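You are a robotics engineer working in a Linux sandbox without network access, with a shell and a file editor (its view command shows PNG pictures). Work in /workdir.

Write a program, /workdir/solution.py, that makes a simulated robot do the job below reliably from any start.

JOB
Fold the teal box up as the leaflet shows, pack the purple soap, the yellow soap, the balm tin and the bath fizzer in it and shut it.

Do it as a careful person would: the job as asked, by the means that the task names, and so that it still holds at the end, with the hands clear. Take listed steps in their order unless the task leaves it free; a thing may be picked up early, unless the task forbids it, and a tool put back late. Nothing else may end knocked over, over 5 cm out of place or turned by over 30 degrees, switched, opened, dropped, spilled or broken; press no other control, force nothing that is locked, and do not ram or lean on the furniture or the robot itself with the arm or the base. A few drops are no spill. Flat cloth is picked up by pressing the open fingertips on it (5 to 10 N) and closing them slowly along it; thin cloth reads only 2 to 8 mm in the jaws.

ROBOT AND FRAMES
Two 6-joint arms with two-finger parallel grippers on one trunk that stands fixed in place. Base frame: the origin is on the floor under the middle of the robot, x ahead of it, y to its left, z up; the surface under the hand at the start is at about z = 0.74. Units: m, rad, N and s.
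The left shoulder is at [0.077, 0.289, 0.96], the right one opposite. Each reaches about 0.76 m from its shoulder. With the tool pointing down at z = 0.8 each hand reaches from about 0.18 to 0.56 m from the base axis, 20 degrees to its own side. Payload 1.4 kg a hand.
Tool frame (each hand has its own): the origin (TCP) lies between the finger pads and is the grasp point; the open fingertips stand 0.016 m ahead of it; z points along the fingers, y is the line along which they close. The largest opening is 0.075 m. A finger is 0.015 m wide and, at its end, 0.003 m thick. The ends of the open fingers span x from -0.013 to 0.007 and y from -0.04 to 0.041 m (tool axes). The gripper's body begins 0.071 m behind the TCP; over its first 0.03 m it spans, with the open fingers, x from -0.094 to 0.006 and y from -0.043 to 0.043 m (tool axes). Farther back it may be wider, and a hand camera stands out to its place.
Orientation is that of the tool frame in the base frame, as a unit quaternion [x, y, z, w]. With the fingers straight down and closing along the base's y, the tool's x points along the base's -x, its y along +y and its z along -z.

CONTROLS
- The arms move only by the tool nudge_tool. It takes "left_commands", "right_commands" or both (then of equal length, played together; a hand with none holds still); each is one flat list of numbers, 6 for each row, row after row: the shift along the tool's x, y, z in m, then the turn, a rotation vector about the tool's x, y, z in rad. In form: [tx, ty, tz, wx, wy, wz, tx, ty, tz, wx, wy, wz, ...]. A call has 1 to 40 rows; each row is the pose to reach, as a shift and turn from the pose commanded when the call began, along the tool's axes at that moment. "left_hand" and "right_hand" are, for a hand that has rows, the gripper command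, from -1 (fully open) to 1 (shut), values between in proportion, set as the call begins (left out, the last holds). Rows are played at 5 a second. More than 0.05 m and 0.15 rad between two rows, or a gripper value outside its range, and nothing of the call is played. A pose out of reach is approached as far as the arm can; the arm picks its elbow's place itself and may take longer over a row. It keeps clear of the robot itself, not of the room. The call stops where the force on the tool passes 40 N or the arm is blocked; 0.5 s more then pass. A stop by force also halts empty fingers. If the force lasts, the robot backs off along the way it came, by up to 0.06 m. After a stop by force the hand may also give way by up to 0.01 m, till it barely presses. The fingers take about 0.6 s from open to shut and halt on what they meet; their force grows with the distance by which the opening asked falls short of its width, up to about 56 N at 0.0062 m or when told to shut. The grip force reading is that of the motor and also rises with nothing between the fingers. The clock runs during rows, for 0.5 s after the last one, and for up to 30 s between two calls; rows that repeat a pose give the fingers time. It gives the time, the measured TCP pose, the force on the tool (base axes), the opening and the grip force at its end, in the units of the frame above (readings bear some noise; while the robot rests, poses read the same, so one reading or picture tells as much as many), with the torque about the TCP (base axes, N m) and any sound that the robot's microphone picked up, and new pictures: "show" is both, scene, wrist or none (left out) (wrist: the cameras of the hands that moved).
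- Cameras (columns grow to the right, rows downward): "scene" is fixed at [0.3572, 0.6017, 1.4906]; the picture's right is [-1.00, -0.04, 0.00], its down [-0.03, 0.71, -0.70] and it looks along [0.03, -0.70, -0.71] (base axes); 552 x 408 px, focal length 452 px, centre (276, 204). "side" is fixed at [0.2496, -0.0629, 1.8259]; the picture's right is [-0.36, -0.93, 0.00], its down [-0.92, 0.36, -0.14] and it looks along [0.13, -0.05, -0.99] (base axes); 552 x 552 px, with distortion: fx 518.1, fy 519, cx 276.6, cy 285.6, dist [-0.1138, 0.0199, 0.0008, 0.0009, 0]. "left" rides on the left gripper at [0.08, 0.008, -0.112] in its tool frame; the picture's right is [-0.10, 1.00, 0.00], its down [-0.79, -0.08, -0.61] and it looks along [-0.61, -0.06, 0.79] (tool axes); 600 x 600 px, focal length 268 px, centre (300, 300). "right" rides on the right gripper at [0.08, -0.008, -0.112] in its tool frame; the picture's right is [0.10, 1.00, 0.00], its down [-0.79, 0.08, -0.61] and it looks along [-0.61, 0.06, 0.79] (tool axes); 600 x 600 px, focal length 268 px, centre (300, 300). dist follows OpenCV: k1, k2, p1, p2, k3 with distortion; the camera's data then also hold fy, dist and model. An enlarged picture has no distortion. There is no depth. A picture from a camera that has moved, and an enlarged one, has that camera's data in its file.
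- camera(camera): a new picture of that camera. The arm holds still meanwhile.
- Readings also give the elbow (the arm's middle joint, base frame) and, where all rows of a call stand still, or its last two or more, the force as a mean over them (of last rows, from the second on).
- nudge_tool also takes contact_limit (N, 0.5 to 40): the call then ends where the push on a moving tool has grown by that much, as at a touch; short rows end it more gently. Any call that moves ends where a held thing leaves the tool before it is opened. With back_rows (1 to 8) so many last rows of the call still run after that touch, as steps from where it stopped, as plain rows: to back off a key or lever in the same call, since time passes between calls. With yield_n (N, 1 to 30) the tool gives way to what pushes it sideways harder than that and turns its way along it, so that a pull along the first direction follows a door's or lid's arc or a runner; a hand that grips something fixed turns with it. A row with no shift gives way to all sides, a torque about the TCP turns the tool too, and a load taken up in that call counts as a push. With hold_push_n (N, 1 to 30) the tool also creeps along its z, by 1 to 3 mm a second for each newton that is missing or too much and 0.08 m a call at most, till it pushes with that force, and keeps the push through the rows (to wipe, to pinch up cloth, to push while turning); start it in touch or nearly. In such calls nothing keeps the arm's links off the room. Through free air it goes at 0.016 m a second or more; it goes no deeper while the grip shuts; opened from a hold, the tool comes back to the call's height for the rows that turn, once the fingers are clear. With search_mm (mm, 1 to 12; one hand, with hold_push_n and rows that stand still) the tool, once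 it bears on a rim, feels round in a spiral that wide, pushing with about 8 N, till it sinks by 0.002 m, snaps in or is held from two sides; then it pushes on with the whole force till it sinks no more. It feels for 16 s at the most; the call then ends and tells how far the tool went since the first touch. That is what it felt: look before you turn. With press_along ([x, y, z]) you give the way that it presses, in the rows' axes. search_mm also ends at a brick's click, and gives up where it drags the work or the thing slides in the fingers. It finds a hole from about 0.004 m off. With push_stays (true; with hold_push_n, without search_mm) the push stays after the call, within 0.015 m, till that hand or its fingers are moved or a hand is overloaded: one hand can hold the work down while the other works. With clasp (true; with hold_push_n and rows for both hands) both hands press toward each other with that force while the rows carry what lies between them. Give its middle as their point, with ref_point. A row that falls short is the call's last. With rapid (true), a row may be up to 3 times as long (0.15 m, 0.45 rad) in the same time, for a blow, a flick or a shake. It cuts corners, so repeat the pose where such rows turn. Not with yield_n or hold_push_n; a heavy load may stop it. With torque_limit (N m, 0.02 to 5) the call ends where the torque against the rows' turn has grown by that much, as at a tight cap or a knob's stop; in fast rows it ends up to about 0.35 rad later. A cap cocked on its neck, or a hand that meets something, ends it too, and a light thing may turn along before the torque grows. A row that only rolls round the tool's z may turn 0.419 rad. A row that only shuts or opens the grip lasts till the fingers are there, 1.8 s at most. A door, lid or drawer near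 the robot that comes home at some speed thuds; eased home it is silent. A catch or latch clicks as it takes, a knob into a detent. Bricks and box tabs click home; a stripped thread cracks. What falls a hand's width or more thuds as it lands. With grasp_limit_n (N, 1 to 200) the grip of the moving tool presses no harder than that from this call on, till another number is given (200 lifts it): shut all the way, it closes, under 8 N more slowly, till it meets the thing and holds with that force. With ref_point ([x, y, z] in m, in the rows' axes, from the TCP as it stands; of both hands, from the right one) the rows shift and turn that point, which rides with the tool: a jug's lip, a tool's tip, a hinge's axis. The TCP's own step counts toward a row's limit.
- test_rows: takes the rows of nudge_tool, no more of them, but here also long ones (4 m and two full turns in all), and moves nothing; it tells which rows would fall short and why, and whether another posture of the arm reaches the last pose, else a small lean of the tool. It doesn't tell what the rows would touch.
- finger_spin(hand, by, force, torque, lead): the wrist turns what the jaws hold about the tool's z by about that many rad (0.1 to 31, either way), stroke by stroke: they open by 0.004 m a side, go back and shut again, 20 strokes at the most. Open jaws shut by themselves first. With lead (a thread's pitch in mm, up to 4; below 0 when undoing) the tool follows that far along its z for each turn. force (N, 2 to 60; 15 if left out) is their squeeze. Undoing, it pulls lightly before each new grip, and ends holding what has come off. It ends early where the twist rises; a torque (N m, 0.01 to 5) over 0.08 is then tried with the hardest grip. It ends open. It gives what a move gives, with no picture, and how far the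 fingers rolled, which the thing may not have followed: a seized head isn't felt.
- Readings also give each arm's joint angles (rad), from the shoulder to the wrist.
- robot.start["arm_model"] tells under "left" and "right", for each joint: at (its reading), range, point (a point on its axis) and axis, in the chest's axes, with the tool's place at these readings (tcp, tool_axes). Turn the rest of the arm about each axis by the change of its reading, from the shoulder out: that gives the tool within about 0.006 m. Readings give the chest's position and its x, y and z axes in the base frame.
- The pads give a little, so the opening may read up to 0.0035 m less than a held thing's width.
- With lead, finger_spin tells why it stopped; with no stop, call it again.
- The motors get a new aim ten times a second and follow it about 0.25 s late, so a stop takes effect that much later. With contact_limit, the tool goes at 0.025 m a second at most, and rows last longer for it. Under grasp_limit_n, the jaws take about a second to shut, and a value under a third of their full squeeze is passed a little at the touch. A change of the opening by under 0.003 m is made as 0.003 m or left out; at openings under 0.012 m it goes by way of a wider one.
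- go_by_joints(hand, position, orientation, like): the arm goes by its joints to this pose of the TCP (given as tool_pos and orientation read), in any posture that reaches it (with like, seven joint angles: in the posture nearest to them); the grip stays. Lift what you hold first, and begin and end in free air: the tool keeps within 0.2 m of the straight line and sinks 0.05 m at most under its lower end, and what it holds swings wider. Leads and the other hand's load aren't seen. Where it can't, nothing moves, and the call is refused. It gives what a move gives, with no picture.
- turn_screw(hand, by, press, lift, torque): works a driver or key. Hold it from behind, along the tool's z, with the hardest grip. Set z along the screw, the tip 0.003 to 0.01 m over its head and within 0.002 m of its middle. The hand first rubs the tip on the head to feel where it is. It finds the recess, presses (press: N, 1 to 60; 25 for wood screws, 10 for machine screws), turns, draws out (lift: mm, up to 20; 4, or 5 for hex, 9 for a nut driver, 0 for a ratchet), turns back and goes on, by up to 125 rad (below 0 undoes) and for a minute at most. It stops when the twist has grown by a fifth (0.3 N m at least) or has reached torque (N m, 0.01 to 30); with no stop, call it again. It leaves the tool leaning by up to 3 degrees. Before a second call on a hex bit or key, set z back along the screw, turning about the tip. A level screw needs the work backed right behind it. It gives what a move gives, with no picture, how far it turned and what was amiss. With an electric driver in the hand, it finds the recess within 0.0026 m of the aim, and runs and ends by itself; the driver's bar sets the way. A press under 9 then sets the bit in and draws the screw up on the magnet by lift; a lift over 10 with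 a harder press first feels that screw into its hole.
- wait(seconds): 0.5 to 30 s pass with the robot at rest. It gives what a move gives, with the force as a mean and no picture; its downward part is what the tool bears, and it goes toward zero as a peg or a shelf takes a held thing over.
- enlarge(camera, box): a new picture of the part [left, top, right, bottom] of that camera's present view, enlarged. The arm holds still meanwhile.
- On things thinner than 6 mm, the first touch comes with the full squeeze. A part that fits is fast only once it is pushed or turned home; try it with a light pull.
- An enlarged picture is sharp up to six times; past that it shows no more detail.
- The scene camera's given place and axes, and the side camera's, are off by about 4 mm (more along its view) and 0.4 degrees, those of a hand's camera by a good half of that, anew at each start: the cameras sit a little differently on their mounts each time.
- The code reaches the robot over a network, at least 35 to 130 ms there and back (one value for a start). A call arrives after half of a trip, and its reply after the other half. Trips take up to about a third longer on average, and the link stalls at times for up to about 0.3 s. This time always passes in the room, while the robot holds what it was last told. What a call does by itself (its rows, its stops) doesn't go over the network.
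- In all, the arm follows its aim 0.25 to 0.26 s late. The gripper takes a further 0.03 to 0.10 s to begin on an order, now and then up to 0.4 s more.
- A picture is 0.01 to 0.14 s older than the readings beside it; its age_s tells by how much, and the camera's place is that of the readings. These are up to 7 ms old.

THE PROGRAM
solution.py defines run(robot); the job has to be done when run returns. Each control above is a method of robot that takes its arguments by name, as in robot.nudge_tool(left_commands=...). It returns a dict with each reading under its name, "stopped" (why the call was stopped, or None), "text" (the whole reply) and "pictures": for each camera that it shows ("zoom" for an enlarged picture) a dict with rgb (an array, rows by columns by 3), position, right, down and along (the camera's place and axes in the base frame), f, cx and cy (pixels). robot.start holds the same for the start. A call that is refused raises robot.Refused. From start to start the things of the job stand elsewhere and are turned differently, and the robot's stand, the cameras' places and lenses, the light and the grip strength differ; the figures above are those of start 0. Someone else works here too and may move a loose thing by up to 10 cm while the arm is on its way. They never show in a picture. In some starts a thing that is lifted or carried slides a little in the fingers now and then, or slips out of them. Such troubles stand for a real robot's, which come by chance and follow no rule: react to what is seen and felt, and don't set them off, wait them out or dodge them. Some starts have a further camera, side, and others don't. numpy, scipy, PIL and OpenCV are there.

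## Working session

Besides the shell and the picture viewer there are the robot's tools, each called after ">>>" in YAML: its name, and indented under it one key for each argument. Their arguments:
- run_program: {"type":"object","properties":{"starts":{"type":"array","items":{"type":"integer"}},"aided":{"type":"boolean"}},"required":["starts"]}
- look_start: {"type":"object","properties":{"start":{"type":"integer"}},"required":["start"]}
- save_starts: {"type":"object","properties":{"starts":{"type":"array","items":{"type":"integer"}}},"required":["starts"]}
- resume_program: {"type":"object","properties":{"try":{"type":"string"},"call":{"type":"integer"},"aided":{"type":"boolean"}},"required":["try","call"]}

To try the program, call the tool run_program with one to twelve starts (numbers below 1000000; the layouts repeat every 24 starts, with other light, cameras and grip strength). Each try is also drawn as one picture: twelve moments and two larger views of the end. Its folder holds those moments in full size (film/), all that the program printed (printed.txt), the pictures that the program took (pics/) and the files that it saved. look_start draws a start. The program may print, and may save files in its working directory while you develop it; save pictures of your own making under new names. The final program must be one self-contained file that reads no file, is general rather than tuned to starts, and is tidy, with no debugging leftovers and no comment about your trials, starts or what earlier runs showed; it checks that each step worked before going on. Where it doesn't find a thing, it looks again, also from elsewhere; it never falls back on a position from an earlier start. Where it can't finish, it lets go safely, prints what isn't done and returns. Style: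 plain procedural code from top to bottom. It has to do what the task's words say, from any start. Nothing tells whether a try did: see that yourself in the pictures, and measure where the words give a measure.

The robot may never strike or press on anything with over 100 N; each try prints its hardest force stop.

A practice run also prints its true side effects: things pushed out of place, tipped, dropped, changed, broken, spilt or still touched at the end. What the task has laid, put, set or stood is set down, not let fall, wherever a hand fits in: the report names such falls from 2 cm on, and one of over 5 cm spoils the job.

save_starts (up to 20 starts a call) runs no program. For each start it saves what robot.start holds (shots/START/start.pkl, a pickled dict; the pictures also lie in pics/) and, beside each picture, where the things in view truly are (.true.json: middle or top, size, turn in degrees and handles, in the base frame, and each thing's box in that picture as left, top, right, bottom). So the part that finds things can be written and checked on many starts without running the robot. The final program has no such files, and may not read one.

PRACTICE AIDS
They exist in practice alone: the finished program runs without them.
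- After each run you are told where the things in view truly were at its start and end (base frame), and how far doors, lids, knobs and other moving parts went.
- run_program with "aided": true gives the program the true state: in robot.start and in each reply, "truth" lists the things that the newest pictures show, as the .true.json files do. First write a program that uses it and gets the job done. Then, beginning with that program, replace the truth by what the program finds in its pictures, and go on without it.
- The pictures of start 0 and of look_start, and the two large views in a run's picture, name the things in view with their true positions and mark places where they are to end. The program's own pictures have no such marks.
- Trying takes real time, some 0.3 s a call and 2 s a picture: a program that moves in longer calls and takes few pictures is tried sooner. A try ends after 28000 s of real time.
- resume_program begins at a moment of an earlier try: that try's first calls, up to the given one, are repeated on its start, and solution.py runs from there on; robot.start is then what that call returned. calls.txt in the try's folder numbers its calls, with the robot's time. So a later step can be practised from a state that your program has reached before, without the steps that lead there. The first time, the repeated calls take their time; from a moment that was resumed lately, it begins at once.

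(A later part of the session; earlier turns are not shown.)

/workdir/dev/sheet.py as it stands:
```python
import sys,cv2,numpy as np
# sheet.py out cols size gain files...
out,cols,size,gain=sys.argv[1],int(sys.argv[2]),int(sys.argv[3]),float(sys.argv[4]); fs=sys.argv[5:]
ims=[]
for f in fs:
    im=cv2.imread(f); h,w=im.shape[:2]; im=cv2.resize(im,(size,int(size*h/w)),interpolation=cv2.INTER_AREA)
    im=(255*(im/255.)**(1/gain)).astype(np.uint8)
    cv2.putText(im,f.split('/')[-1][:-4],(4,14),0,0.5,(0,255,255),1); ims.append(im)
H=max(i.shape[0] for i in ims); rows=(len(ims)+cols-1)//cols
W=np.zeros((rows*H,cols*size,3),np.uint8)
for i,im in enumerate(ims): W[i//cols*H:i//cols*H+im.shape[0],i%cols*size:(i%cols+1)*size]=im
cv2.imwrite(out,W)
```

```bash
cd /workdir; cat src/e_carry.py src/g_run.py
```

```text
# ---------------------------------------------------------------- moving the things

PAD = np.array([-0.003, 0.0, 0.009])  # the middle of a grip on a thing, in the tool frame
PARKING = {'left': [(0.33, 0.44), (0.425, 0.44), (0.51, 0.40)], 'right': [(0.33, -0.36), (0.33, -0.46), (0.41, -0.41)]}
SLOTS = {'left': [(0.031, 0.042), (0.031, -0.034)], 'right': [(-0.02, 0.042), (-0.02, -0.034)]}


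def find_thing(name):
    """Look for a thing from above both sides of the table, and from elsewhere if it isn't there."""
    for R, place in ((DOWN, (0.38, 0.30, 0.97)), (Ry(-30) @ DOWN, (0.49, 0.18, 0.95)),
                     (Rz(-60) @ DOWN, (0.32, 0.42, 0.94)), (Rz(-90) @ DOWN, (0.36, 0.15, 0.94)),
                     (Rz(40) @ Ry(-20) @ DOWN, (0.46, 0.36, 0.95)), (DOWN, (0.42, 0.12, 0.93)),
                     (DOWN, (0.30, 0.14, 0.95))):
        seen = spot_things(views_from(R, place))
        S.things.update(seen)
        if name in seen:
            return
    raise Failed(f'the {name} was not found')


def grasp(place, camera, lean, height=0.0):
    """The fingers round a thing at this place, with the camera toward `camera` degrees."""
    R = Rz(camera - 180) @ DOWN @ Ry(lean)
    return pose(R, [place[0], place[1], TABLE + 0.014 + height] - R @ PAD)


def rated_grasps(h, name, place, lean, turns):
    """The grasps at a place that are within the arm's range, as (cost, camera), the camera at these turns from its yaw."""
    others = np.array([p[:2] for n, p in S.things.items() if n != name] + [(0, 0)])
    rated = []
    for camera in np.degrees(place[2]) + np.array(turns):
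        M = grasp(place, camera, lean)
        margin = min(reach_margin(h, M), reach_margin(h, shifted(M, [0, 0, 0.08])))
        ahead = apply(M, [CAMERA, BODY])[:, 0]
        room = np.linalg.norm(apply(M, [[0, 0.043, 0], [0, -0.043, 0]])[:, None, :2] - others, axis=2).min()
        tight = max(0, 0.18 - ahead.min()) + max(0, 0.05 - room) + (h == 'right') * max(0, ahead.max() - 0.48) / 4
        if margin > 1:
            rated.append((abs(ik(h, M)[5]) + max(0, 12 - margin) + 400 * tight, camera))
    return rated


def plan_carry(name, goals, packing):
    """The handiest way to take a thing to one of these goals (hand, place), if it can be, unlike those tried before."""
    start, thing, plans = S.things[name], THINGS[name], []
    grips = [(thing.width, (0, 180) if thing.length else range(0, 360, 15))]
    if thing.length and not packing:
        grips.append((thing.length, (90, 270)))
    for (h, goal), lean in product(goals, (0, -15, -30) if packing else (0, -15, 15, -30, 30, -42)):
        ends = rated_grasps(h, name, goal, lean, range(0, 360, 180 if packing else 30))
        for (width, turns), (toll, last) in product(grips, sorted(ends)[:1]):
            for cost, camera in rated_grasps(h, name, start, lean, turns):
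                R = grasp(start, camera, lean)[:3, :3]
                cost += sum(5 for earlier in S.tried if np.linalg.norm(rotvec(earlier.T @ R)) < 0.2)
                plans.append(SimpleNamespace(cost=cost + toll + 0.1 * abs(lean) + 8 * (width > thing.width), hand=h,
                                             goal=goal, lean=lean, width=width, first=camera, last=last, yaw=start[2]))
    for plan in sorted(plans, key=lambda p: p.cost)[:60]:
        path = [grasp(start, plan.first, plan.lean, z) for z in (0.07, 0)] + [grasp(plan.goal, plan.last, plan.lean, z) for z in (0, 0.08)]
        if reachable(plan.hand, [shifted(M, [-0.01, 0, 0]) for M in path]):
            S.tried.append(path[0][:3, :3])
            return plan


def look_at(h, name):
    """Measure a thing from where the hand hovers, or else search for it. Tells how far it is from where it was."""
    place = S.things[name]
    seen = spot_things(take_views([h]))
    S.things.update(seen)
    if name not in seen:
        LOG('!!UNSEEN', name)
        rise([h], 0.1)
        find_thing(name)
        return np.inf
    return np.linalg.norm(seen[name][:2] - place[:2])


def lay_flat(h, M):
    """Grip a soap that stands on its edge at this pose, and tip it onto its face."""
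    move({h: M}, step=0.02)
    move({}, {h: SHUT}, linger=3, grasp_limit_n=15)
    tipped = max((M @ pose(Rx(angle), PAD - Rx(angle) @ PAD) for angle in (45, -45)), key=lambda T: reach_margin(h, T))
    move({h: tipped}, step=0.02)
    move({}, {h: 0.045}, linger=2, grasp_limit_n=200)
    move({h: shifted(tipped, -0.06 * tipped[:3, 2])}, step=0.015)


def pick_up(name, plan):
    """Look at the thing from close by and grip it. Gives the direction of the camera."""
    h, camera = plan.hand, plan.first
    for height, slack in ((0.07, 0.015), (0.042, 0.008)):
        move({h: grasp(S.things[name], camera, plan.lean, height)}, {h: OPEN}, by_joints=True, linger=1)
        shift = look_at(h, name)
        turned = (np.degrees(S.things[name][2] - plan.yaw) + 90) % 180 - 90 if THINGS[name].length else 0
        if shift > slack or abs(turned) > 15:
            raise Failed(f'the {name} is not where it was seen')
        camera = plan.first + turned
    if S.on_edge[name]:
        lay_flat(h, grasp(S.things[name], camera, plan.lean, 0.018))
        raise Failed(f'the {name} stood on its edge')
    move({h: grasp(S.things[name], camera, plan.lean, 0.026)}, step=0.02)
    settle({h: grasp(S.things[name], camera, plan.lean, 0.026)}, (OPEN - plan.width) / 6)
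    move({h: grasp(S.things[name], camera, plan.lean)}, step=0.02, linger=1)
    LOG('round', name, apply(where(h), PAD), felt(h).round(1))
    if apply(where(h), PAD)[2] > TABLE + 0.021:
        raise Failed(f'the fingers did not come down round the {name}')
    move({}, {h: SHUT}, linger=3, grasp_limit_n=15)
    LOG('gripped', name, S.things[name], vars(plan), jaws(h))
    if abs(jaws(h) - plan.width) > 0.006:
        raise Failed(f'the {name} is not between the fingers')
    return camera


def carry(name, plan, gate=None):
    """Carry a thing low over the table and set it down at its goal.

    A gate is the way into the box: a point outside it, a point inside it and the height between them."""
    first = pick_up(name, plan)
    h, goal, lean, last = plan.hand, plan.goal, plan.lean, plan.last
    start, steps = S.things[name], np.linspace(0, 1, 9)
    places = start[:2] + steps[:, None] * ((gate[0] if gate else goal)[:2] - start[:2])
    change = ik(h, grasp(goal, last, lean)) - ik(h, grasp(start, first, lean))
    last += 360 * round((first - last + SIGN[h] * np.degrees(change[5] - change[0])) / 360)  # the way that the wrist can turn
    crowded = any(np.linalg.norm(places - p[:2], axis=1).min() < 0.08 for n, p in S.things.items() if n != name)
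    path = [grasp(p, first + t * (last - first), lean, 0.034 if crowded else 0.014) for p, t in zip(places, steps)]
    if gate:
        path += [grasp(p, last, lean, gate[2]) for p in (gate[0], gate[0], gate[1], goal)]
    move({h: path}, step=0.025)
    move({h: grasp(goal, last, lean, 0.002 if gate else -0.001)}, step=0.012, linger=1)
    LOG('down', name, jaws(h), apply(where(h), PAD), felt(h).round(1))
    move({}, {h: plan.width + 0.011}, linger=1, grasp_limit_n=200)
    move({h: grasp(goal, last, lean, 0.08)}, step=0.025)
    S.things[name], S.tried = goal, []
    move({}, {h: OPEN}, linger=1)
    off = look_at(h, name)
    LOG('lies', name, off)


def room_at(place, name):
    """How far a place is from the other things."""
    return min([np.linalg.norm(p[:2] - place[:2]) for n, p in S.things.items() if n != name] + [1])


def parked(name):
    return min(np.linalg.norm(S.things[name][:2] - place) for h in HANDS for place in PARKING[h]) < 0.03


def park(name):
    """Move a thing to the side, out of the way of the box."""
    if name not in S.things:
        find_thing(name)
    if parked(name):
        return
    move({h: aside(h) for h in HANDS}, {h: OPEN for h in HANDS}, by_joints=True)
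    goals = [(h, np.array([*max(PARKING[h], key=lambda p: min(0.088, room_at(p, name))), 0.0])) for h in HANDS]
    plan = plan_carry(name, [(h, goal) for h, goal in goals if room_at(goal, name) > 0.06 and SIGN[h] * S.things[name][1] > -0.08], False)
    if not plan:
        del S.things[name]
        raise Failed(f'the {name} is out of reach')
    carry(name, plan)
    go_home()
    if not parked(name):
        raise Failed(f'the {name} could not be moved aside')


def packed(name):
    x, y, _ = apply(np.linalg.inv(box_frame()), [*S.things[name][:2], TABLE])
    return abs(x) < 0.05 and abs(y) < 0.065


def pack(name):
    """Put a thing in a free quarter of the box: over the front wall from the right, between the ears from the left."""
    place_box(TURNED_PLACE, 0.025)
    if name not in S.things:
        find_thing(name)
    if packed(name):
        return
    B, h = box_frame(), 'left' if S.things[name][1] > S.place[1] else 'right'
    x, y = max(SLOTS[h] + SLOTS[OTHER[h]], key=lambda p: min(0.045, room_at(apply(B, [*p, 0]), name)))
    lane, height = (0, 0.036) if h == 'left' else (y, 0.05)
    move({OTHER[h]: aside(OTHER[h])}, by_joints=True)
    plan = plan_carry(name, [(h, np.array([*apply(B, [x, y, 0])[:2], S.place[2] + np.pi / 2]))], True)
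    if plan:
        carry(name, plan, (apply(B, [0.125 * SIGN[h], lane, 0]), apply(B, [x, lane, 0]), height))
    else:
        park(name)
    if not packed(name):
        raise Failed(f'the {name} is not in the box')


# ---------------------------------------------------------------- the job

def clear_table():
    persist(find_blank)
    for name in sorted(THINGS, key=lambda n: -abs(S.things.get(n, [0, 1])[1])):
        persist(park, name, tries=8)
    CHECK('cleared')


def fold_tray():
    for step in (crease_side, fold_side, fold_ears):
        for h in HANDS:
            persist(step, h, tries=6)
        CHECK(step.__name__)
    for step in (crease_front, crease_top, lock_front):
        persist(step)
        CHECK(step.__name__)


def pack_things():
    for name in sorted(THINGS, key=lambda n: abs(S.things[n][1])):
        persist(pack, name, tries=8)
    S.things = {}
    CHECK('packed')


def shut_lid():
    for name in LID_FLAPS:
        persist(fold_flap, name, tries=7)
    CHECK('flaps')
    persist(crease_back)
    CHECK('back')
    persist(shut_box)


def run(robot):
    begin(robot)
    stages = {'making room': clear_table, 'folding the box up': fold_tray, 'packing the things': pack_things,
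              'shutting the box': shut_lid}
    for done, stage in enumerate(stages.values()):
        try:
            stage()
        except Failed as failure:
            back_off()
            print(f'Stopped because {failure}. Not done: {", ".join(list(stages)[done:])}.')
            return
    print('The box is folded, packed and shut.')
```

```bash
cd /workdir; cat src/f_lid.py; cat dev/m.sh dev/b.sh dev/full.sh dev/l.sh dev/s.sh dev/ed.py dev/final.py; ls dev
```

```text
# ---------------------------------------------------------------- the lid

# For each flap of the lid: where the box has to lie; the flap's width, the place along its crease and the direction of the
# left hand's camera, for creasing and for folding; where the right hand holds the lid, how far and how long the flap is
# folded; and the least angle at which it must stay. The wings have to pass the sides by themselves; the tuck keeps some spring.
LID_FLAPS = {
    'right wing': SimpleNamespace(place=TURNED_PLACE + [-0.011, 0, 0], crease=(0.034, -0.2, 90), edge=(0.034, -0.21, 270),
                                  fold=(spot(0.15, 0.055, TURNED @ Rx(28) @ Rz(120) @ DOWN), 166, 5), least=86),
    'left wing': SimpleNamespace(place=TURNED_PLACE + [0.002, -0.005, 0], crease=(0.034, 0.22, 90), edge=(0.034, 0.22, 90),
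                                 fold=(spot(0.155, -0.06, TURNED @ Rx(28) @ Rz(30) @ DOWN), 166, 5), least=86),
    'tuck': SimpleNamespace(place=TURNED_PLACE, crease=(0.035, 0, 180), edge=(0.035, 0, 180),
                            fold=(spot(0.165, 0, TURNED @ Rx(25) @ DOWN), 114, 0.5), least=45)}
TUCK_GAP = 0.034  # the right hand's opening while it works on the lid


def fold_flap(name):
    flap = LID_FLAPS[name]
    place_box(flap.place, 0.016, name, about=0.2)
    if S.folds[name] < 10:
        crease(name, *flap.crease)
        place_box(flap.place, 0.016, name, about=0.2)
    move({'right': aside('right'), 'left': pose(Rz(flap.edge[2] - 180) @ DOWN, (0.38, 0.18, 0.9))}, by_joints=True)
    fold_over('left', name, *flap.edge, *flap.fold)
    move({'right': aside('right')}, by_joints=True)
    if S.folds[name] < flap.least:
        raise Failed(f'the {name} does not stay in')


def crease_back():
    """Lift the lid by its tuck to break the back wall's crease. A pull keeps the lid's own crease straight."""
    place_box(TURNED_PLACE, 0.02, 'tuck', 'back', 'lid')
    if S.folds['back'] > 13:
        return
    hold = spot(0.066, 0.012, TURNED @ Rx(10) @ Rz(-12) @ DOWN)
    move({'right': pin('right', hold, 0.06)}, {'right': SHUT}, by_joints=True)
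    grip_wall('left', on_wall('left', 'tuck', 0, 180, 35), 28)
    S.folds.update(back=0, lid=0)
    F, grip = hinge('back'), on_wall('left', 'tuck', 0, 180, 35)

    def swung(angle, pull=0):
        tip = apply(F @ pose(Rx(angle), 0) @ np.linalg.inv(F), apply(grip, TIP))
        R = turn(np.radians(0.65 * angle) * F[:3, 0]) @ grip[:3, :3]
        return pressing('left', pose(R, tip - R @ TIP), F[:3, :3] @ [0, *polar(pull, angle + 14)])

    move({'right': [pin('right', hold, 0.012), pin('right', hold), pin('right', hold, 0, 24)]}, step=0.015)
    move({'left': [swung(angle, pull) for angle, pull in ((8, 3), (18, 8), (30, 10), (42, 10), (55, 7))]}, step=0.012)
    LOG('lifted', TRUE('left', *LID), felt('left').round(1))
    pause(2.5)
    move({'left': [swung(45, 2), swung(30), swung(18)]}, step=0.02)
    move({'right': [pin('right', hold), pin('right', hold, 0.07)]}, step=0.015)
    move({}, {'left': 0.05}, linger=2, grasp_limit_n=200)
    move({'left': shifted(aimed('left'), [0, 0, 0.06])})
    S.folds.update(back=18, tuck=50)
    find_box('back', 'lid')
    ALL('back')
    if S.folds['back'] < 13:
        raise Failed('the back wall could not be creased')


def behind(lean, place, force=(0, 0)):
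    """The left hand's aim at the back crease of the turned box."""
    return at_hinge('left', hinge('back'), 180, lean, place, 0, force)


def push_lid_over():
    """Lift the lid that lies back, and the back wall with it, and push on until the lid's crease gives."""
    move({'left': [behind(lean, (y, z), (-n, 0)) for lean, y, z, n in (
        (60, 0.125, 0.05, 0), (60, 0.09, 0.075, 0.5), (58, 0.05, 0.087, 1), (52, 0.02, 0.088, 1.2),
        (45, -0.005, 0.086, 1.5))]}, step=0.013)
    push_along('left', [behind(lean, (y, z)) for lean, y, z in (
        (40, -0.018, 0.082), (36, -0.028, 0.078), (36, -0.038, 0.075), (36, -0.046, 0.072))], 8)
    move({'left': behind(36, (in_hinge('left', hinge('back'))[0] - 0.002, 0.069), (-0.5, -2))}, step=0.01)


def push_back_wall():
    """Under a lid that is creased already, push on the wall itself; else the wings would come down on the ears."""
    move({'left': [behind(lean, (y, z), (-n, 0)) for lean, y, z, n in (
        (60, 0.06, 0.02, 0), (50, 0.025, 0.031, 0.5), (45, 0.008, 0.037, 1.5), (40, 0, 0.038, 3))]}, step=0.013, linger=1)
    move({'left': [behind(36, (-0.004, 0.05), (-2.5, 0)), behind(36, (-0.012, 0.052), (-1, -2))]}, step=0.008, linger=1)


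def raise_lid():
    """Get under the lid and stand the back wall up, with the right hand as a stop in front."""
    move({'left': behind(45, (0.23, 0.13)), 'right': front(35, (0.008, 0.07))}, {h: SHUT for h in HANDS}, by_joints=True)
    move({'left': [behind(60, place) for place in ((0.235, 0.03), (0.2, 0.012), (0.16, 0.015))],
          'right': [front(35, (0.008, 0.012)), front(35, (0.008, 0)), front(35, (0.008, 0), force=(0, -20))]}, step=0.02)
    if S.folds['back'] + S.folds['lid'] > 70:
        push_back_wall()
    else:
        push_lid_over()
    move({'right': [front(35, (0.008, 0.002)), front(25, (0.035, 0.02)), front(15, (0.035, 0.07))]}, step=0.02)
    move({'right': front(15, (0.04, 0.13))}, {'right': TUCK_GAP})
    S.folds.update(back=90, lid=55, tuck=50)
    look('right', 'lid')
    LOG('raised', S.place, S.folds['lid'], TRUE('left', *LID), in_hinge('left', hinge('back')), felt('left').round(1))
    if not 25 < S.folds['lid'] < 75:
        raise Failed('the lid does not lean over the box')


def tuck_in():
    """With the left hand as a stop behind the box, lead the tuck in behind the inner wall."""
    def on_tuck(tilt, slope, clear=0.0, force=0.0):
        """The outer fingertip on the tuck, the lid `tilt` degrees above level and the tuck `slope` degrees below."""
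        corner = [-0.153, 0.044 + clear] + polar(0.143, tilt)
        lean = np.degrees(np.arcsin((polar(0.023, tilt + slope)[1] + HALF) / (TUCK_GAP + 0.002))) - tilt + 9
        return front(lean, corner + polar(0.023, -slope) + polar(HALF, 90 - slope), TUCK_GAP / 2, (-force, 0))

    move({'right': [on_tuck(32, 22, 0.06), on_tuck(46, 8, 0.02), on_tuck(46, 8, 0.004)]}, step=0.02)
    move({'right': [on_tuck(40, 16), on_tuck(33, 27), on_tuck(26, 42, 0, 0.5)]}, step=0.01)
    TELL_LID('taken')
    move({'left': [behind(30, (0, 0.075)), behind(20, (0.025, 0.055)), behind(10, (0.02, 0.012)), behind(8, (0.006, 0.008))]},
         step=0.015)
    settle({'left': behind(8, (0.006, 0.008))})
    move({'left': [behind(8, (0.006, 0)), behind(8, (0.006, 0), (0, -20))]}, step=0.012)
    for tilt, slope in ((25, 52), (25, 66), (23, 80), (20, 88), (17, 92), (14, 94)):
        push_along('right', [on_tuck(tilt, slope, 0, 1)], 5.5, 0.008)
        TELL_LID((tilt, slope))
        if np.linalg.norm(felt('right')[:2]) > 8:
            raise Failed('the tuck does not give')
    gap = TUCK_GAP + 0.006
    move({'right': [front(lean, (y, 0.051), gap / 2, (-n, -1)) for lean, y, n in ((26, -0.017, 3), (16, -0.012, 1.5), (6, -0.006, 0))]},
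         {'right': gap}, step=0.01, linger=1)
    TELL_LID('handed')
    press_lid()
    move({'left': [behind(8, (0.009, 0.002)), behind(8, (0.03, 0.03)), behind(15, (0.09, 0.1))]}, step=0.015)


def on_lid(height):
    """The right hand's inner fingertip over the lid's front edge."""
    return leading(jaws('right'), 12, (-0.026, height))


def press_lid():
    """Press the lid's front edge down, and keep it there while its creases settle. Tells whether it went all the way."""
    move({'right': on_lid(0.051)}, step=0.008)
    push_along('right', [on_lid(z) for z in (0.047, 0.045, 0.043, 0.043)], 10, 0.005)
    TELL_LID('down')
    down = np.linalg.norm(felt('right')) < 8
    pause(8)
    move({'right': on_lid(0.11)}, step=0.015)
    return down


def measure_lid():
    """Tell from above whether the lid lies back, stands or is down. Gives the angle by which it is open."""
    views = views_from(DOWN, (0.30, 0.2, 0.95))
    states = [{**S.folds, 'back': back, 'lid': lid, 'tuck': tuck} for back, lid, tuck in
              ((14, 6, 50), (30, 15, 50), (50, 28, 50), (52, 49, 55), (89, 78, 94), (89, 91, 90))]
    S.folds = max(states, key=lambda folds: cover(views, folds))
    LOG('state', [round(cover(views, f)) for f in states])
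    find_box(*(['lid'] if S.folds['back'] > 80 else ['back', 'lid']))
    ALL('lid')
    return 180 - S.folds['back'] - S.folds['lid']


def shut_box():
    if measure_lid() > 30:
        place_box(TURNED_PLACE, 0.03, 'back', 'lid')
        raise_lid()
        tuck_in()
        if measure_lid() > 30:
            raise Failed('the lid springs open')
    move({'left': aside('left')}, {'right': 0.05}, by_joints=True)
    move({'right': on_lid(0.13)}, by_joints=True)
    if not press_lid() or measure_lid() > 5:
        raise Failed('the lid does not stay shut')
#!/bin/bash
# m.sh  (main on stdin)
cat > /workdir/dev/main.py; cat /workdir/src/*.py /workdir/dev/harness.py /workdir/dev/main.py > /workdir/solution.py; python3 -m py_compile /workdir/solution.py && python3 -m pyflakes /workdir/solution.py 2>/dev/null | grep undefined
#!/bin/bash
cat /workdir/src/*.py /workdir/dev/harness.py /workdir/dev/main.py > /workdir/solution.py; python3 -m py_compile /workdir/solution.py && python3 -m pyflakes /workdir/solution.py 2>/dev/null | grep undefined; true
#!/bin/bash
/workdir/dev/m.sh <<'EOT'
def main(robot):
    START(robot)
    _run_stages()
def _run_stages():
    clear_table(); fold_tray(); pack_things(); shut_lid(); ALL('end'); LOG('DONE')
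EOT
true
#!/bin/bash
n=$(ls -d /workdir/runs/* | tail -1 | xargs basename | cut -d_ -f1)
for d in /workdir/runs/${n}_*; do echo "## $d"; cat $d/log.txt; done
#!/bin/bash
# contact sheet of the last run's snaps: s.sh cols size [glob]
n=$(ls -d /workdir/runs/* | tail -1 | xargs basename | cut -d_ -f1)
python3 /workdir/dev/sheet.py /tmp/s.png $1 $2 1.4 /workdir/runs/${n}_*/snap${3:-*}.png
def sub(f,a,b):
    p='/workdir/src/'+f; s=open(p).read(); assert s.count(a)==1,(f,a[:60],s.count(a)); open(p,'w').write(s.replace(a,b))
def cut(f,a,b,new):
    p='/workdir/src/'+f; s=open(p).read(); i=s.index(a); j=s.index(b,i) if b else len(s); open(p,'w').write(s[:i]+new+s[j:])
import re,glob,sys
s=''.join(open(f).read() for f in sorted(glob.glob('/workdir/src/*.py')))
s='\n'.join(l for l in s.split('\n') if not re.match(r'\s*(LOG|ALL|TELL|TELL_LID|SNAP|CHECK)\(',l))
s=s.replace("        except Failed as failure:\n            if not left","        except Failed:\n            if not left").replace("    off = look_at(h, name)","    look_at(h, name)")
s=re.sub(r'\n{4,}','\n\n\n',s)
open(sys.argv[1] if len(sys.argv)>1 else '/workdir/solution.py','w').write(s)
compile(s,'solution','exec')
print(len(s.split('\n')),'lines; longest',max(map(len,s.split('\n'))))
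b.sh
cal.pkl
d_fold_iron.bak
dry.py
e1.py
e10.py
e2.py
e3.py
e4.py
e5.py
e6.py
e7.py
e8.py
e9.py
ed.py
final.py
final_v1.py
flakes.py
full.sh
geo.py
harness.py
l.sh
layouts.py
leaf.pkl
leaf.py
lib0.py
lk.py
m.sh
main.py
mc.py
s.sh
sheet.py
src_v1
t1.py
t10.py
t2.py
t3.py
t4.py
t5.py
t6.py
t7.py
t8.py
t9.py
vis0.py
vt.py
```

```bash
cd /workdir; cat dev/harness.py; cat dev/vt.py; cat dev/main.py; ls runs | tail -30; ls runs/127*/ | head -60
```

```text
import pickle, os, traceback
np.set_printoptions(precision=4, suppress=True, linewidth=200)
def LOG(*a):
    with open('log.txt','a') as f: print('%.0f'%S.reply['t'],*[round(float(x),3) if isinstance(x,(float,np.floating)) else x for x in a],file=f)
class Spy:
    def __init__(s,r,n=0): s.r=r; s.n=n; s.start=r.start; s.Refused=r.Refused; s.truth={}; s.take(r.start)
    def take(s,r):
        if 'truth' in r: s.fresh={('tuck' if 'flap' in t['name'] else t['name'].replace('teal box ','').replace('teal ','').replace('lid wing','wing')):t for t in r['truth']}; s.truth.update(s.fresh)
    def __getattr__(s,k):
        def f(**kw):
            r=getattr(s.r,k)(**kw); s.n+=1; s.take(r)
            if k in('nudge_tool','wait'):
                if r['stopped'] or 'out of reach' in r['text']:
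                    LOG('!!STOP',s.n,r['stopped'],[l[-110:] for l in r['text'].split('\n') if 'reach' in l]); S.stops=getattr(S,'stops',0)+1
                    if S.stops>getattr(S,'max_stops',8): raise RuntimeError('stops')
                for l in r['text'].split('\n'):
                    if any(w in l.lower() for w in('sound','click','thud','crack','heard','leant')): LOG('!!',l[:150])
            return r
        return f
def TRUE(cam,*names):
    if not S.robot.truth: return None
    S.robot.camera(camera=cam); f=S.robot.fresh
    return ' '.join('%s=%s'%(''.join(w[0] for w in n.split()) if ' ' in n else n,f[n].get('now',f[n].get('centre')) if n in f else '?') for n in names)
def ALL(tag=''):
    if not S.robot.truth: return
    t={}
    for c in ('left','right','scene'): S.robot.camera(camera=c); t.update(S.robot.fresh)
    LOG(tag,' '.join('%s=%s'%(''.join(w[0] for w in n.split()) if ' ' in n else n,v['now']) for n,v in sorted(t.items()) if 'now' in v and abs(v['now'])>0.5),[t['box'][k] for k in('centre','yaw','tilt')] if 'box' in t else '')
def SNAP(tag,cams=('scene',),half=90,at=(0,0,0.04)):
    for c in cams:
        if c in HANDS: im=S.robot.camera(camera=c)['pictures'][c]['rgb']
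        else:
            p=S.robot.start['pictures'].get(c) or S.fixed.get(c)
            if p is None: continue
            d=apply(box_frame(),at)-p['position']; z=d@p['along']; u,v=p['cx']+p['f']*(d@p['right'])/z,p['cy']+p['f']*(d@p['down'])/z
            im=S.robot.enlarge(camera=c,box=[int(max(0,u-half)),int(max(0,v-half*.74)),int(min(552,u+half)),int(min(408 if c=='scene' else 552,v+half*.74))])['pictures']['zoom']['rgb']
        S.snaps=getattr(S,'snaps',0)+1
        cv2.imwrite('snap%02d_%s_%s.png'%(S.snaps,tag,c[:2]),im[...,::-1])
def CHECK(name):
    pickle.dump(({k:v for k,v in vars(S).items() if k not in('robot','reply','snaps')},S.robot.n,S.robot.truth),open('ck_'+name+'.pkl','wb')); LOG('== checkpoint',name,'call',S.robot.n)
def START(robot,ck=None):
    begin(Spy(robot)); S.fixed={c:{k:v for k,v in p.items() if k!='rgb'} for c,p in robot.start['pictures'].items()}
    if ck:
        d,n,t=pickle.load(open('/workdir/runs/'+ck+'.pkl','rb')); vars(S).update(d); S.robot.n=n; S.robot.truth={**t,**S.robot.truth}
_run = run
def run(robot):
    try: main(robot)
    except Exception: LOG(traceback.format_exc()[-900:])
def ZOOM(h,tag,point,half=30):
    p=S.robot.camera(camera=h)['pictures'][h]; d=apply(reading(h),point)-p['position']; z=d@p['along']; u,v=p['cx']+p['f']*(d@p['right'])/z,p['cy']+p['f']*(d@p['down'])/z
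    im=S.robot.enlarge(camera=h,box=[int(u-half),int(v-half),int(u+half),int(v+half)])['pictures']['zoom']['rgb']
    S.snaps=getattr(S,'snaps',0)+1; cv2.imwrite('snap%02d_%s.png'%(S.snaps,tag),im[...,::-1])
_play = play_rows
def play_rows(rows, gap, options):
    for h, r in rows.items():
        q = np.array(r); over = np.maximum(JOINT_LOW - q, q - JOINT_HIGH).max(0)
        if over.max() > -0.02: LOG('!!LIMIT', h, 'joint', int(over.argmax()) + 1, round(float(np.degrees(over.max())), 1), 'call', S.robot.n + 1, traceback.extract_stack()[-3].name)
    _play(rows, gap, options)
_locate = locate
def locate(views, hinges=()):
    import copy
    before = copy.deepcopy({k: v for k, v in vars(S).items() if k not in ('robot', 'reply')})
    raw = copy.deepcopy(views)
    ok = _locate(views, hinges)
    a = agreement(views) if ok else 0
    if not ok or a < 0.975 or sum(v.matches for v in views) < 80:
        LOG('!!LOOK', ok, a, [v.matches for v in views], 'call', S.robot.n)
        if not ok: pickle.dump((before, raw, hinges), open('look%d.pkl' % S.robot.n, 'wb'))
    return ok

FRONT = ('front wall', 'wall top', 'inner wall')
LID = ('back wall', 'lid', 'tuck', 'left wing', 'right wing')
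def TELL(tag):
    LOG(tag, jaws('right'), TRUE('right', *FRONT, 'left side', 'right side', 'left front ear', 'right front ear'), in_hinge('right', hinge('front'), -jaws('right') / 2 - 0.002), felt('right').round(1))
def TELL_LID(tag):
    LOG(tag, TRUE('left', 'back wall', 'lid', 'tuck'), in_hinge('right', hinge('front'), 0.017), felt('right').round(1))
def AUTO(robot):
    import glob
    r=robot.start; best=[]
    for f in glob.glob('/workdir/runs/*/log.txt'):
        if int(f.split('/')[-2][:3])<91: continue
        for l in open(f):
            w=l.split()
            if '== checkpoint' in l and abs(float(w[0])-r['t'])<2:
                ck=f.split('/')[-2]+'/ck_'+w[3]; d=pickle.load(open('/workdir/runs/'+ck+'.pkl','rb'))[0]
                best.append((np.linalg.norm(d['at']-np.r_[r['left_tool_pos'],r['right_tool_pos']]) if 'at' in d else 1e-3+sum(np.linalg.norm(d['command'][h][:3,3]-r[h+'_tool_pos']) for h in HANDS),ck))
    START(robot,min(best)[1]); LOG('## from',sorted(best)[:3])
_CHECK=CHECK
def CHECK(name):
    S.at=np.r_[S.reply['left_tool_pos'],S.reply['right_tool_pos']]; _CHECK(name)
_spot_things = spot_things
def DUMP(views, tag=''):
    if not S.robot.truth: return
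    for v in views:
        S.dumps = getattr(S, 'dumps', 0) + 1
        pickle.dump(dict(rgb=np.float16(v.rgb), C=camera_pose(v), f=v.f, centre=v.centre, hand=v.hand, tag=tag, balance=S.balance,
                         truth={n: S.robot.truth[n] for n in list(THINGS) + ['box'] if n in S.robot.truth}), open('view%03d.pkl' % S.dumps, 'wb'))
def spot_things(views, *a):
    DUMP(views)
    return _spot_things(views, *a)
exec(open('/workdir/dev/geo.py').read())
def load(f):
    d=pickle.load(open(f,'rb')); rgb=np.float32(d['rgb']); r,g,b=cv2.split(rgb); tot=r+g+b+12
    return SimpleNamespace(rgb=rgb,teal=np.minimum(g-r,1.3*(b-r))/tot,f=d['f'],centre=d['centre'],hand=d['hand'],C=d['C'],truth=d['truth'],file=f,tag=d['tag'])
def camera_pose(v): return v.C
S.on_edge={}; S.things={}
def hull_of(v,n):
    t=v.truth[n]; p=THINGS[n].flat@Rz(t['yaw']).T+[*t['centre'][:2],t['centre'][2]-0.011]
    if ((p-v.C[:3,3])@v.C[:3,2]).min()<0.02: return None
    return cv2.convexHull(np.float32(project(v,v.C,p)))[:,0]
def crop(v,n,size=200,mask=None,label=''):
    h=hull_of(v,n); c=h.mean(0); r=max(20,0.9*np.ptp(h,axis=0).max()); A=np.float32([[size/2/r,0,size/2-c[0]*size/2/r],[0,size/2/r,size/2-c[1]*size/2/r]])
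    im=np.uint8(np.clip(cv2.warpAffine(v.rgb,A,(size,size))*1.2,0,255))[...,::-1].copy()
    if mask is not None:
        m=cv2.warpAffine(np.uint8(mask),A,(size,size),flags=cv2.INTER_NEAREST); cv2.drawContours(im,cv2.findContours(m,cv2.RETR_LIST,cv2.CHAIN_APPROX_NONE)[0],-1,(255,0,0),1)
    cv2.putText(im,v.file.split('/')[-2][9:]+':'+v.file[-7:-4]+' '+label,(2,12),0,0.4,(0,0,255),1); return im
def sheet(ims,cols=7):
    ims=ims+[ims[0]*0]*(-len(ims)%cols); cv2.imwrite('/tmp/s.png',np.vstack([np.hstack(ims[i:i+cols]) for i in range(0,len(ims),cols)]))
def main(robot):
    START(robot); go_home(); move({'right': aside('right')}, by_joints=True)
    rng = np.random.default_rng(int(robot.start['left_tool_pos'][0] * 1e4)); out = []
    for gap in (OPEN, SHUT):
        move({'left': pose(DOWN, [0.33, 0.25, 0.85])}, {'left': gap}, linger=3)
        n = 0
        while n < 500:
            M = pose(Rz(rng.uniform(0, 360)) @ DOWN @ Ry(rng.uniform(-35, 35)) @ Rx(rng.normal() * 12), [rng.uniform(0.15, 0.3), rng.uniform(-0.05, 0.55), rng.uniform(0.76, 0.88)])
            if reach_margin('left', M) < 0: continue
            D = np.linalg.inv(S.command['left']) @ M
            r = robot.test_rows(left_commands=[float(x) for x in (*D[:3, 3], *rotvec(D[:3, :3]))])
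            out.append((gap, M, r['text'])); n += 1
    pickle.dump(out, open('probe.pkl', 'wb')); LOG(list(r))
123_start51
123_start52
123_start53
124_start54
124_start55
124_start56
124_start57
124_start58
124_start59
125_start12
125_start13
125_start14
125_start15
125_start16
125_start17
125_start18
125_start19
125_start20
125_start21
125_start22
125_start23
127_start13
127_start15
127_start16
127_start17
127_start20
127_start23
128_start15
129_start20
130_start0
runs/127_start13/:
calls.txt
film
film.png
log.txt
pics
printed.txt
solution.py
view001.pkl
view002.pkl
view003.pkl
view004.pkl
view005.pkl
view006.pkl
view007.pkl
view008.pkl
view009.pkl
view010.pkl
view011.pkl
view012.pkl
view013.pkl
view014.pkl
view015.pkl
view016.pkl
view017.pkl
view018.pkl
view019.pkl
view020.pkl
view021.pkl
view022.pkl
view023.pkl
view024.pkl
view025.pkl
view026.pkl
view027.pkl
view028.pkl
view029.pkl
view030.pkl
view031.pkl
view032.pkl
view033.pkl
view034.pkl
view035.pkl
view036.pkl
view037.pkl
view038.pkl
view039.pkl
view040.pkl
view041.pkl
view042.pkl
view043.pkl
view044.pkl
view045.pkl
view046.pkl

runs/127_start15/:
calls.txt
ck_back.pkl
ck_cleared.pkl
ck_crease_front.pkl
```

```bash
cd /workdir; cat dev/layouts.py; python3 dev/layouts.py 2>&1 | head -40; ls shots | head -80
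```

```text
import json,glob,pickle
L={}
for s in range(24):
    t={}
    for f in glob.glob(f'/workdir/shots/{s}/pics/*.true.json'):
        d=json.load(open(f))
        for x in (d if isinstance(d,list) else d.get('things',d)): t[x['name']]=x
    L[s]=t
if __name__=='__main__':
    print([n for n in L[12] if 'teal' not in n])
    for s,t in L.items():
        def f(n):
            if n not in t: return ' '*18
            c=t[n].get('centre') or t[n].get('top'); return '%5.2f %5.2f %4d |'%(c[0],c[1],t[n].get('yaw',0))
        leaf=[n for n in t if 'leaf' in n or 'sheet' in n]
        print('%2d'%s,*[f(n) for n in ['teal box','purple soap','balm tin','yellow soap','bath fizzer']+leaf[:1]],[n for n in t if 'teal' not in n and n not in('purple soap','balm tin','yellow soap','bath fizzer') and n not in leaf], len(glob.glob(f'/workdir/shots/{s}/pics/*.true.json')))
['purple soap', 'yellow soap', 'balm tin', 'bath fizzer']
 0  0.39  0.01 -111 |  0.43  0.18  137 |  0.24  0.23  130 |  0.25 -0.27 -175 |  0.49 -0.27  159 | [] 4
 1  0.42  0.08  -86 |  0.52  0.27    9 |  0.34  0.29  -80 |  0.41 -0.38  153 |  0.62 -0.14  -24 | [] 4
 2  0.34  0.04  -92 |  0.29  0.37 -171 |  0.49  0.25 -131 |  0.24 -0.25  -47 |  0.36 -0.21 -140 | [] 4
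 3  0.39  0.05  -48 |  0.44  0.32  -97 |  0.27  0.35  -93 |  0.38 -0.25  100 |  0.50 -0.26 -157 | [] 4
 4  0.46 -0.06 -102 |  0.37  0.29   32 |  0.61  0.09  100 |  0.52 -0.26 -139 |  0.49 -0.42   87 | [] 4
 5  0.31  0.04 -113 |  0.26  0.31  -16 |  0.51  0.14   39 |  0.24 -0.38   60 |  0.23 -0.25  128 | [] 4
 6  0.44 -0.01  -96 |  0.41  0.21  -13 |  0.59  0.20   30 |  0.42 -0.25  -63 |  0.31 -0.25   74 | [] 4
 7  0.34 -0.02 -121 |  0.29  0.19  -87 |  0.44  0.22 -100 |  0.47 -0.31  113 |  0.37 -0.28   64 | [] 4
 8  0.38  0.05  -90 |  0.28  0.38  131 |  0.34  0.26   87 |  0.31 -0.12   79 |  0.25 -0.20   98 | [] 4
 9  0.34  0.03  -99 |  0.29  0.33 -101 |  0.31  0.23  -78 |  0.37 -0.21  -84 |  0.49 -0.16   17 | [] 4
10  0.43  0.08  -94 |  0.53  0.32 -108 |  0.38  0.33  -15 |  0.51 -0.26  133 |  0.49 -0.11   73 | [] 4
11  0.41  0.03 -126 |  0.37  0.39  -16 |  0.33  0.27 -158 |  0.26 -0.21   79 |  0.43 -0.18  -51 | [] 4
12  0.40 -0.11  -92 |  0.37  0.14 -145 |  0.46  0.10  163 |  0.51 -0.30    7 |  0.25 -0.31  136 | [] 4
13  0.44 -0.09  -87 |  0.44  0.17  -26 |  0.67  0.16   65 |  0.44 -0.32   88 |  0.38 -0.40  -91 | [] 4
14  0.53  0.01   72 |  0.45  0.30 -144 |  0.58  0.20 -158 |  0.29 -0.19  176 |  0.50 -0.20   80 | [] 4
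15  0.31 -0.08  -82 |  0.37  0.19 -121 |  0.42  0.28   32 |  0.32 -0.29   60 |  0.27 -0.44  140 | [] 4
16  0.45 -0.14 -100 |  0.57  0.19   80 |  0.47  0.09  -99 |  0.46 -0.35 -158 |  0.45 -0.51   76 | [] 4
17  0.33 -0.13  -67 |  0.24  0.11 -143 |  0.40  0.20  -34 |  0.32 -0.41  -83 |  0.47 -0.37 -128 | [] 4
18  0.35  0.09  -81 |  0.41  0.44   -5 |  0.39  0.37  179 |  0.31 -0.10   -9 |  0.45 -0.19   85 | [] 4
19  0.44  0.03  -71 |  0.31  0.28  -89 |  0.49  0.28   23 |  0.35 -0.22  142 |  0.46 -0.19  118 | [] 4
20  0.36 -0.08  -95 |  0.26  0.13   87 |  0.49  0.14 -172 |  0.46 -0.25  -81 |  0.55 -0.29 -144 | [] 4
21  0.32  0.10  -52 |  0.25  0.32   91 |  0.45  0.44  -12 |  0.48 -0.16 -135 |  0.37 -0.17 -153 | [] 4
22  0.49 -0.04   95 |  0.31  0.17  -86 |  0.23  0.15 -123 |  0.30 -0.37   18 |  0.56 -0.27   70 | [] 4
23  0.40  0.15  -91 |  0.28  0.38   52 |  0.38  0.37  -11 |  0.43 -0.12    0 |  0.30 -0.16  -36 | [] 4
0
1
10
11
12
13
14
15
16
17
18
19
2
20
21
22
23
3
4
5
6
7
8
9
```

```bash
cd /workdir; python3 dev/sheet.py /tmp/s.png 2 700 1.2 shots/14/pics/000_side.png shots/22/pics/000_side.png; cat dev/geo.py; cat dev/dry.py; cat dev/mc.py
```

```text
import sys, pickle, glob
exec(''.join(open(f).read() for f in sorted(glob.glob('/workdir/src/*.py'))))
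np.set_printoptions(precision=4, suppress=True, linewidth=200)
from scipy.spatial.distance import cdist
def LOG(*a): pass
def nominal(place):
    S.calibration={h:np.zeros(15) for h in HANDS}; S.place=np.array(place); S.folds={n:0.0 for n in PANELS}
def seg(a,b,r,n=6): return [(*(np.array(a)+t*(np.array(b)-np.array(a))),r) for t in np.linspace(0,1,n)]
_HB={}
def hand_balls(M,gap=0.0):
    if gap not in _HB:
        L=[]
        for y in (-0.038,0,0.038):
            for z in (-0.076,-0.1): L+=seg((-0.089,y,z),(0.001,y,z),0.006,5)
        L+=seg((-0.044,0,-0.125),(-0.044,0,-0.2),0.034,4)
        L+=seg((0,0,-0.1),(0.08,0,-0.118),0.008,5)+[(0.085,0,-0.118,0.018)]
        for s in (1,-1):
            L+=seg((0.004,s*(gap/2+0.001),0.014),(0.002,s*(gap/2+0.022),-0.066),0.003,7)+seg((-0.003,s*(gap/2+0.001),0.014),(-0.088,s*(gap/2+0.022),-0.066),0.003,9)
            L+=seg((0.002,s*(gap/2+0.022),-0.066),(-0.088,s*(gap/2+0.022),-0.066),0.004,5)
        _HB[gap]=np.array(L)
    L=_HB[gap].copy(); L[:,:3]=apply(M,L[:,:3]); return L
def body_clear(h,M,gap=0.0):
    b=balls(h,M,gap)[15:]; d=np.maximum(0,np.c_[b[:,0]-0.14,np.abs(b[:,2]-0.89)-0.03]); return (np.linalg.norm(d,axis=1)-b[:,3]).min()
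def balls(h,M,gap=0.0):
    q=ik(h,M); s=SIGN[h]; A=turn([0,0,-s*q[0]]); o=np.array([0.06,0.3*s,0.96])
    a=[q[1],q[1]+q[2]-BEND,q[1]+q[2]+q[3]]; d=[A@[np.sin(t),0,np.cos(t)] for t in a]
    p0=o+A@[0.02,0,0]; p1=p0+UPPER*d[0]; p2=p1+FORE*d[1]; p3=p2+WRIST*d[2]
    fwd=A@[-np.cos(a[2]),0,np.sin(a[2])]; lat=A@[0,1,0]
    L=seg(p0,p1,0.04)+seg(p1,p2,0.035,9)+seg(p2-0.02*lat,p2+0.02*lat,0.036,3)+seg(p3,p3+0.075*fwd,0.034,4)+seg(p2,p3+0.04*fwd,0.025,4)
    return np.r_[np.array(L),hand_balls(M,gap)]
def clearance(ML,MR,gl=0.0,gr=0.0):
    a,b=balls('left',ML,gl),balls('right',MR,gr); D=cdist(a[:,:3],b[:,:3])-a[:,3:]-b[:,3]
    return D.min()
def wall_clear(M,gap=0.0,names=('front','inner','left side','right side','left back ear','right back ear')):
    P=panel_poses(S.place,S.folds); pts=np.concatenate([apply(P[n],PANELS[n].rim) for n in names]); b=hand_balls(M,gap)
    return (cdist(pts,b[:,:3])-b[:,3]).min()
def tray():
    S.folds.update({'front':90,'top':90,'inner':90,**{h+e:90 for h in HANDS for e in (' side',' front ear',' back ear')}})
exec(open('/workdir/dev/geo.py').read())
import traceback
LEAF=[(0.811,-0.341,-101),(0.63,-0.386,-89),(0.701,-0.343,-94),(0.817,-0.336,-101),(0.594,-0.39,-78),(0.684,-0.419,-73),(0.673,-0.298,-90),(0.755,-0.284,-90),(0.715,-0.411,-85)]
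def leaf_clear(b,leafs=LEAF):
    out=[]
    for x,y,a in leafs:
        u=np.array([*cos_sin(a),0]); v=np.array([-u[1],u[0],0]); o=np.array([x,y,0.74])-0.0965*v; w=(0.135*v+[0,0,0.265])/0.297
        d=b[:,:3]-o; p=o+np.clip(d@u,-0.21,0.21)[:,None]*u+np.clip(d@w,0,0.297)[:,None]*w
        out.append((np.linalg.norm(b[:,:3]-p,axis=1)-b[:,3]).min())
    return np.array(out)
REC=[]
def TRUE(*a): pass
def ALL(*a): pass
def TELL(*a): pass
def TELL_LID(*a): pass
def CHECK(*a): pass
class R: pass
def setup(place):
    nominal(place); S.aim={h:ik(h,home(h)) for h in HANDS}; S.way={h:np.zeros(6) for h in HANDS}; S.adrift=set(); S.things={}; S.clicks=0
    S.reply={h+'_grip_width':0.075 for h in HANDS}; S.reply.update({h+'_finger_force':15 for h in HANDS}); S.reply.update({h+'_ft_force':0 for h in HANDS}); REC.clear()
def reading(h): return fk(h,S.aim[h])
def pressing(h,M,force,point=TIP): return M
def play_rows(rows,gap,options):
    for h,g in gap.items(): S.reply[h+'_grip_width']=max(g,0.003) if g!=0.035 else 0.065
    st=[f for f in traceback.extract_stack() if f.name not in('move','play_rows','push_along','settle','rise')][-1]
    for row in zip(*rows.values()):
        for h,q in zip(rows,row): S.aim[h]=q
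        REC.append((f'{st.name}:{st.lineno}',dict(S.aim),{h:jaws(h) for h in HANDS}))
def take_views(*a): return []
def locate(*a): return True
def pause(s): pass
def report(tag):
    m={}
    for w,q,g in REC:
        M={h:fk(h,q[h]) for h in HANDS}
        vals={'reach':min(np.degrees(min((q[h]-JOINT_LOW).min(),(JOINT_HIGH-q[h]).min())) for h in HANDS),
              'arms':1000*clearance(M['left'],M['right'],round(g['left'],2),round(g['right'],2)),
              'body':1000*min(body_clear(h,M[h],round(g[h],2)) for h in HANDS),
              'leaf':1000*min(leaf_clear(balls(h,M[h],round(g[h],2))).min() for h in HANDS)}
        for k,v in vals.items():
            if k not in m or v<m[k][0]: m[k]=(round(float(v)),w)
    print(f'{tag:28s}',' '.join(f'{k} {v[0]:4d} {v[1]:20s}' for k,v in m.items())); REC.clear()
def attempt(f,*a):
    try: f(*a)
    except Failed as e: pass
    report(f.__name__+' '+' '.join(x for x in a if isinstance(x,str)))
FRONT=LID=()
exec(open('/workdir/dev/geo.py').read())
import time
nominal(TURNED_PLACE); S.aim={h:ik(h,aside(h)) for h in HANDS}
def reachable(h,path): return min(body_clear(h,M,0.075) for M in path)>0.005
rng=np.random.default_rng(0); t0=time.time(); N=250; worst=[]
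for i in range(N):
    s=rng.choice([1,-1]); name=rng.choice(['purple soap','balm tin']); p=np.array([rng.uniform(0.21,0.69 if s>0 else 0.64),s*rng.uniform(0.03,0.52),rng.uniform(0,3.14)])
    S.things={name:p}; S.tried=[]; k=rng.integers(2)
    plan=plan_carry(name,[(h,np.array([*PARKING[h][k],0])) for h in HANDS if SIGN[h]*p[1]>-0.08],False)
    if not plan: print('none',name,p,np.hypot(p[0]-0.06,abs(p[1])-0.3).round(3)); continue
    h,goal,lean,first,last=plan.hand,plan.goal,plan.lean,plan.first,plan.last
    change=ik(h,grasp(goal,last,lean))-ik(h,grasp(p,first,lean)); last+=360*round((first-last+SIGN[h]*np.degrees(change[5]-change[0]))/360)
    path=[grasp(p+t*(goal-p),first+t*(last-first),lean,0.02) for t in np.linspace(0,1,9)]
    m=min(reach_margin(h,M) for M in path); b=min(body_clear(h,M,0.04) for M in path)
    if m<2 or b<0.015 or plan.width>0.05: print(name,p,h,lean,round(first),round(last),plan.width,'margin',round(m),'body',round(b,3))
print((time.time()-t0)/N)
```

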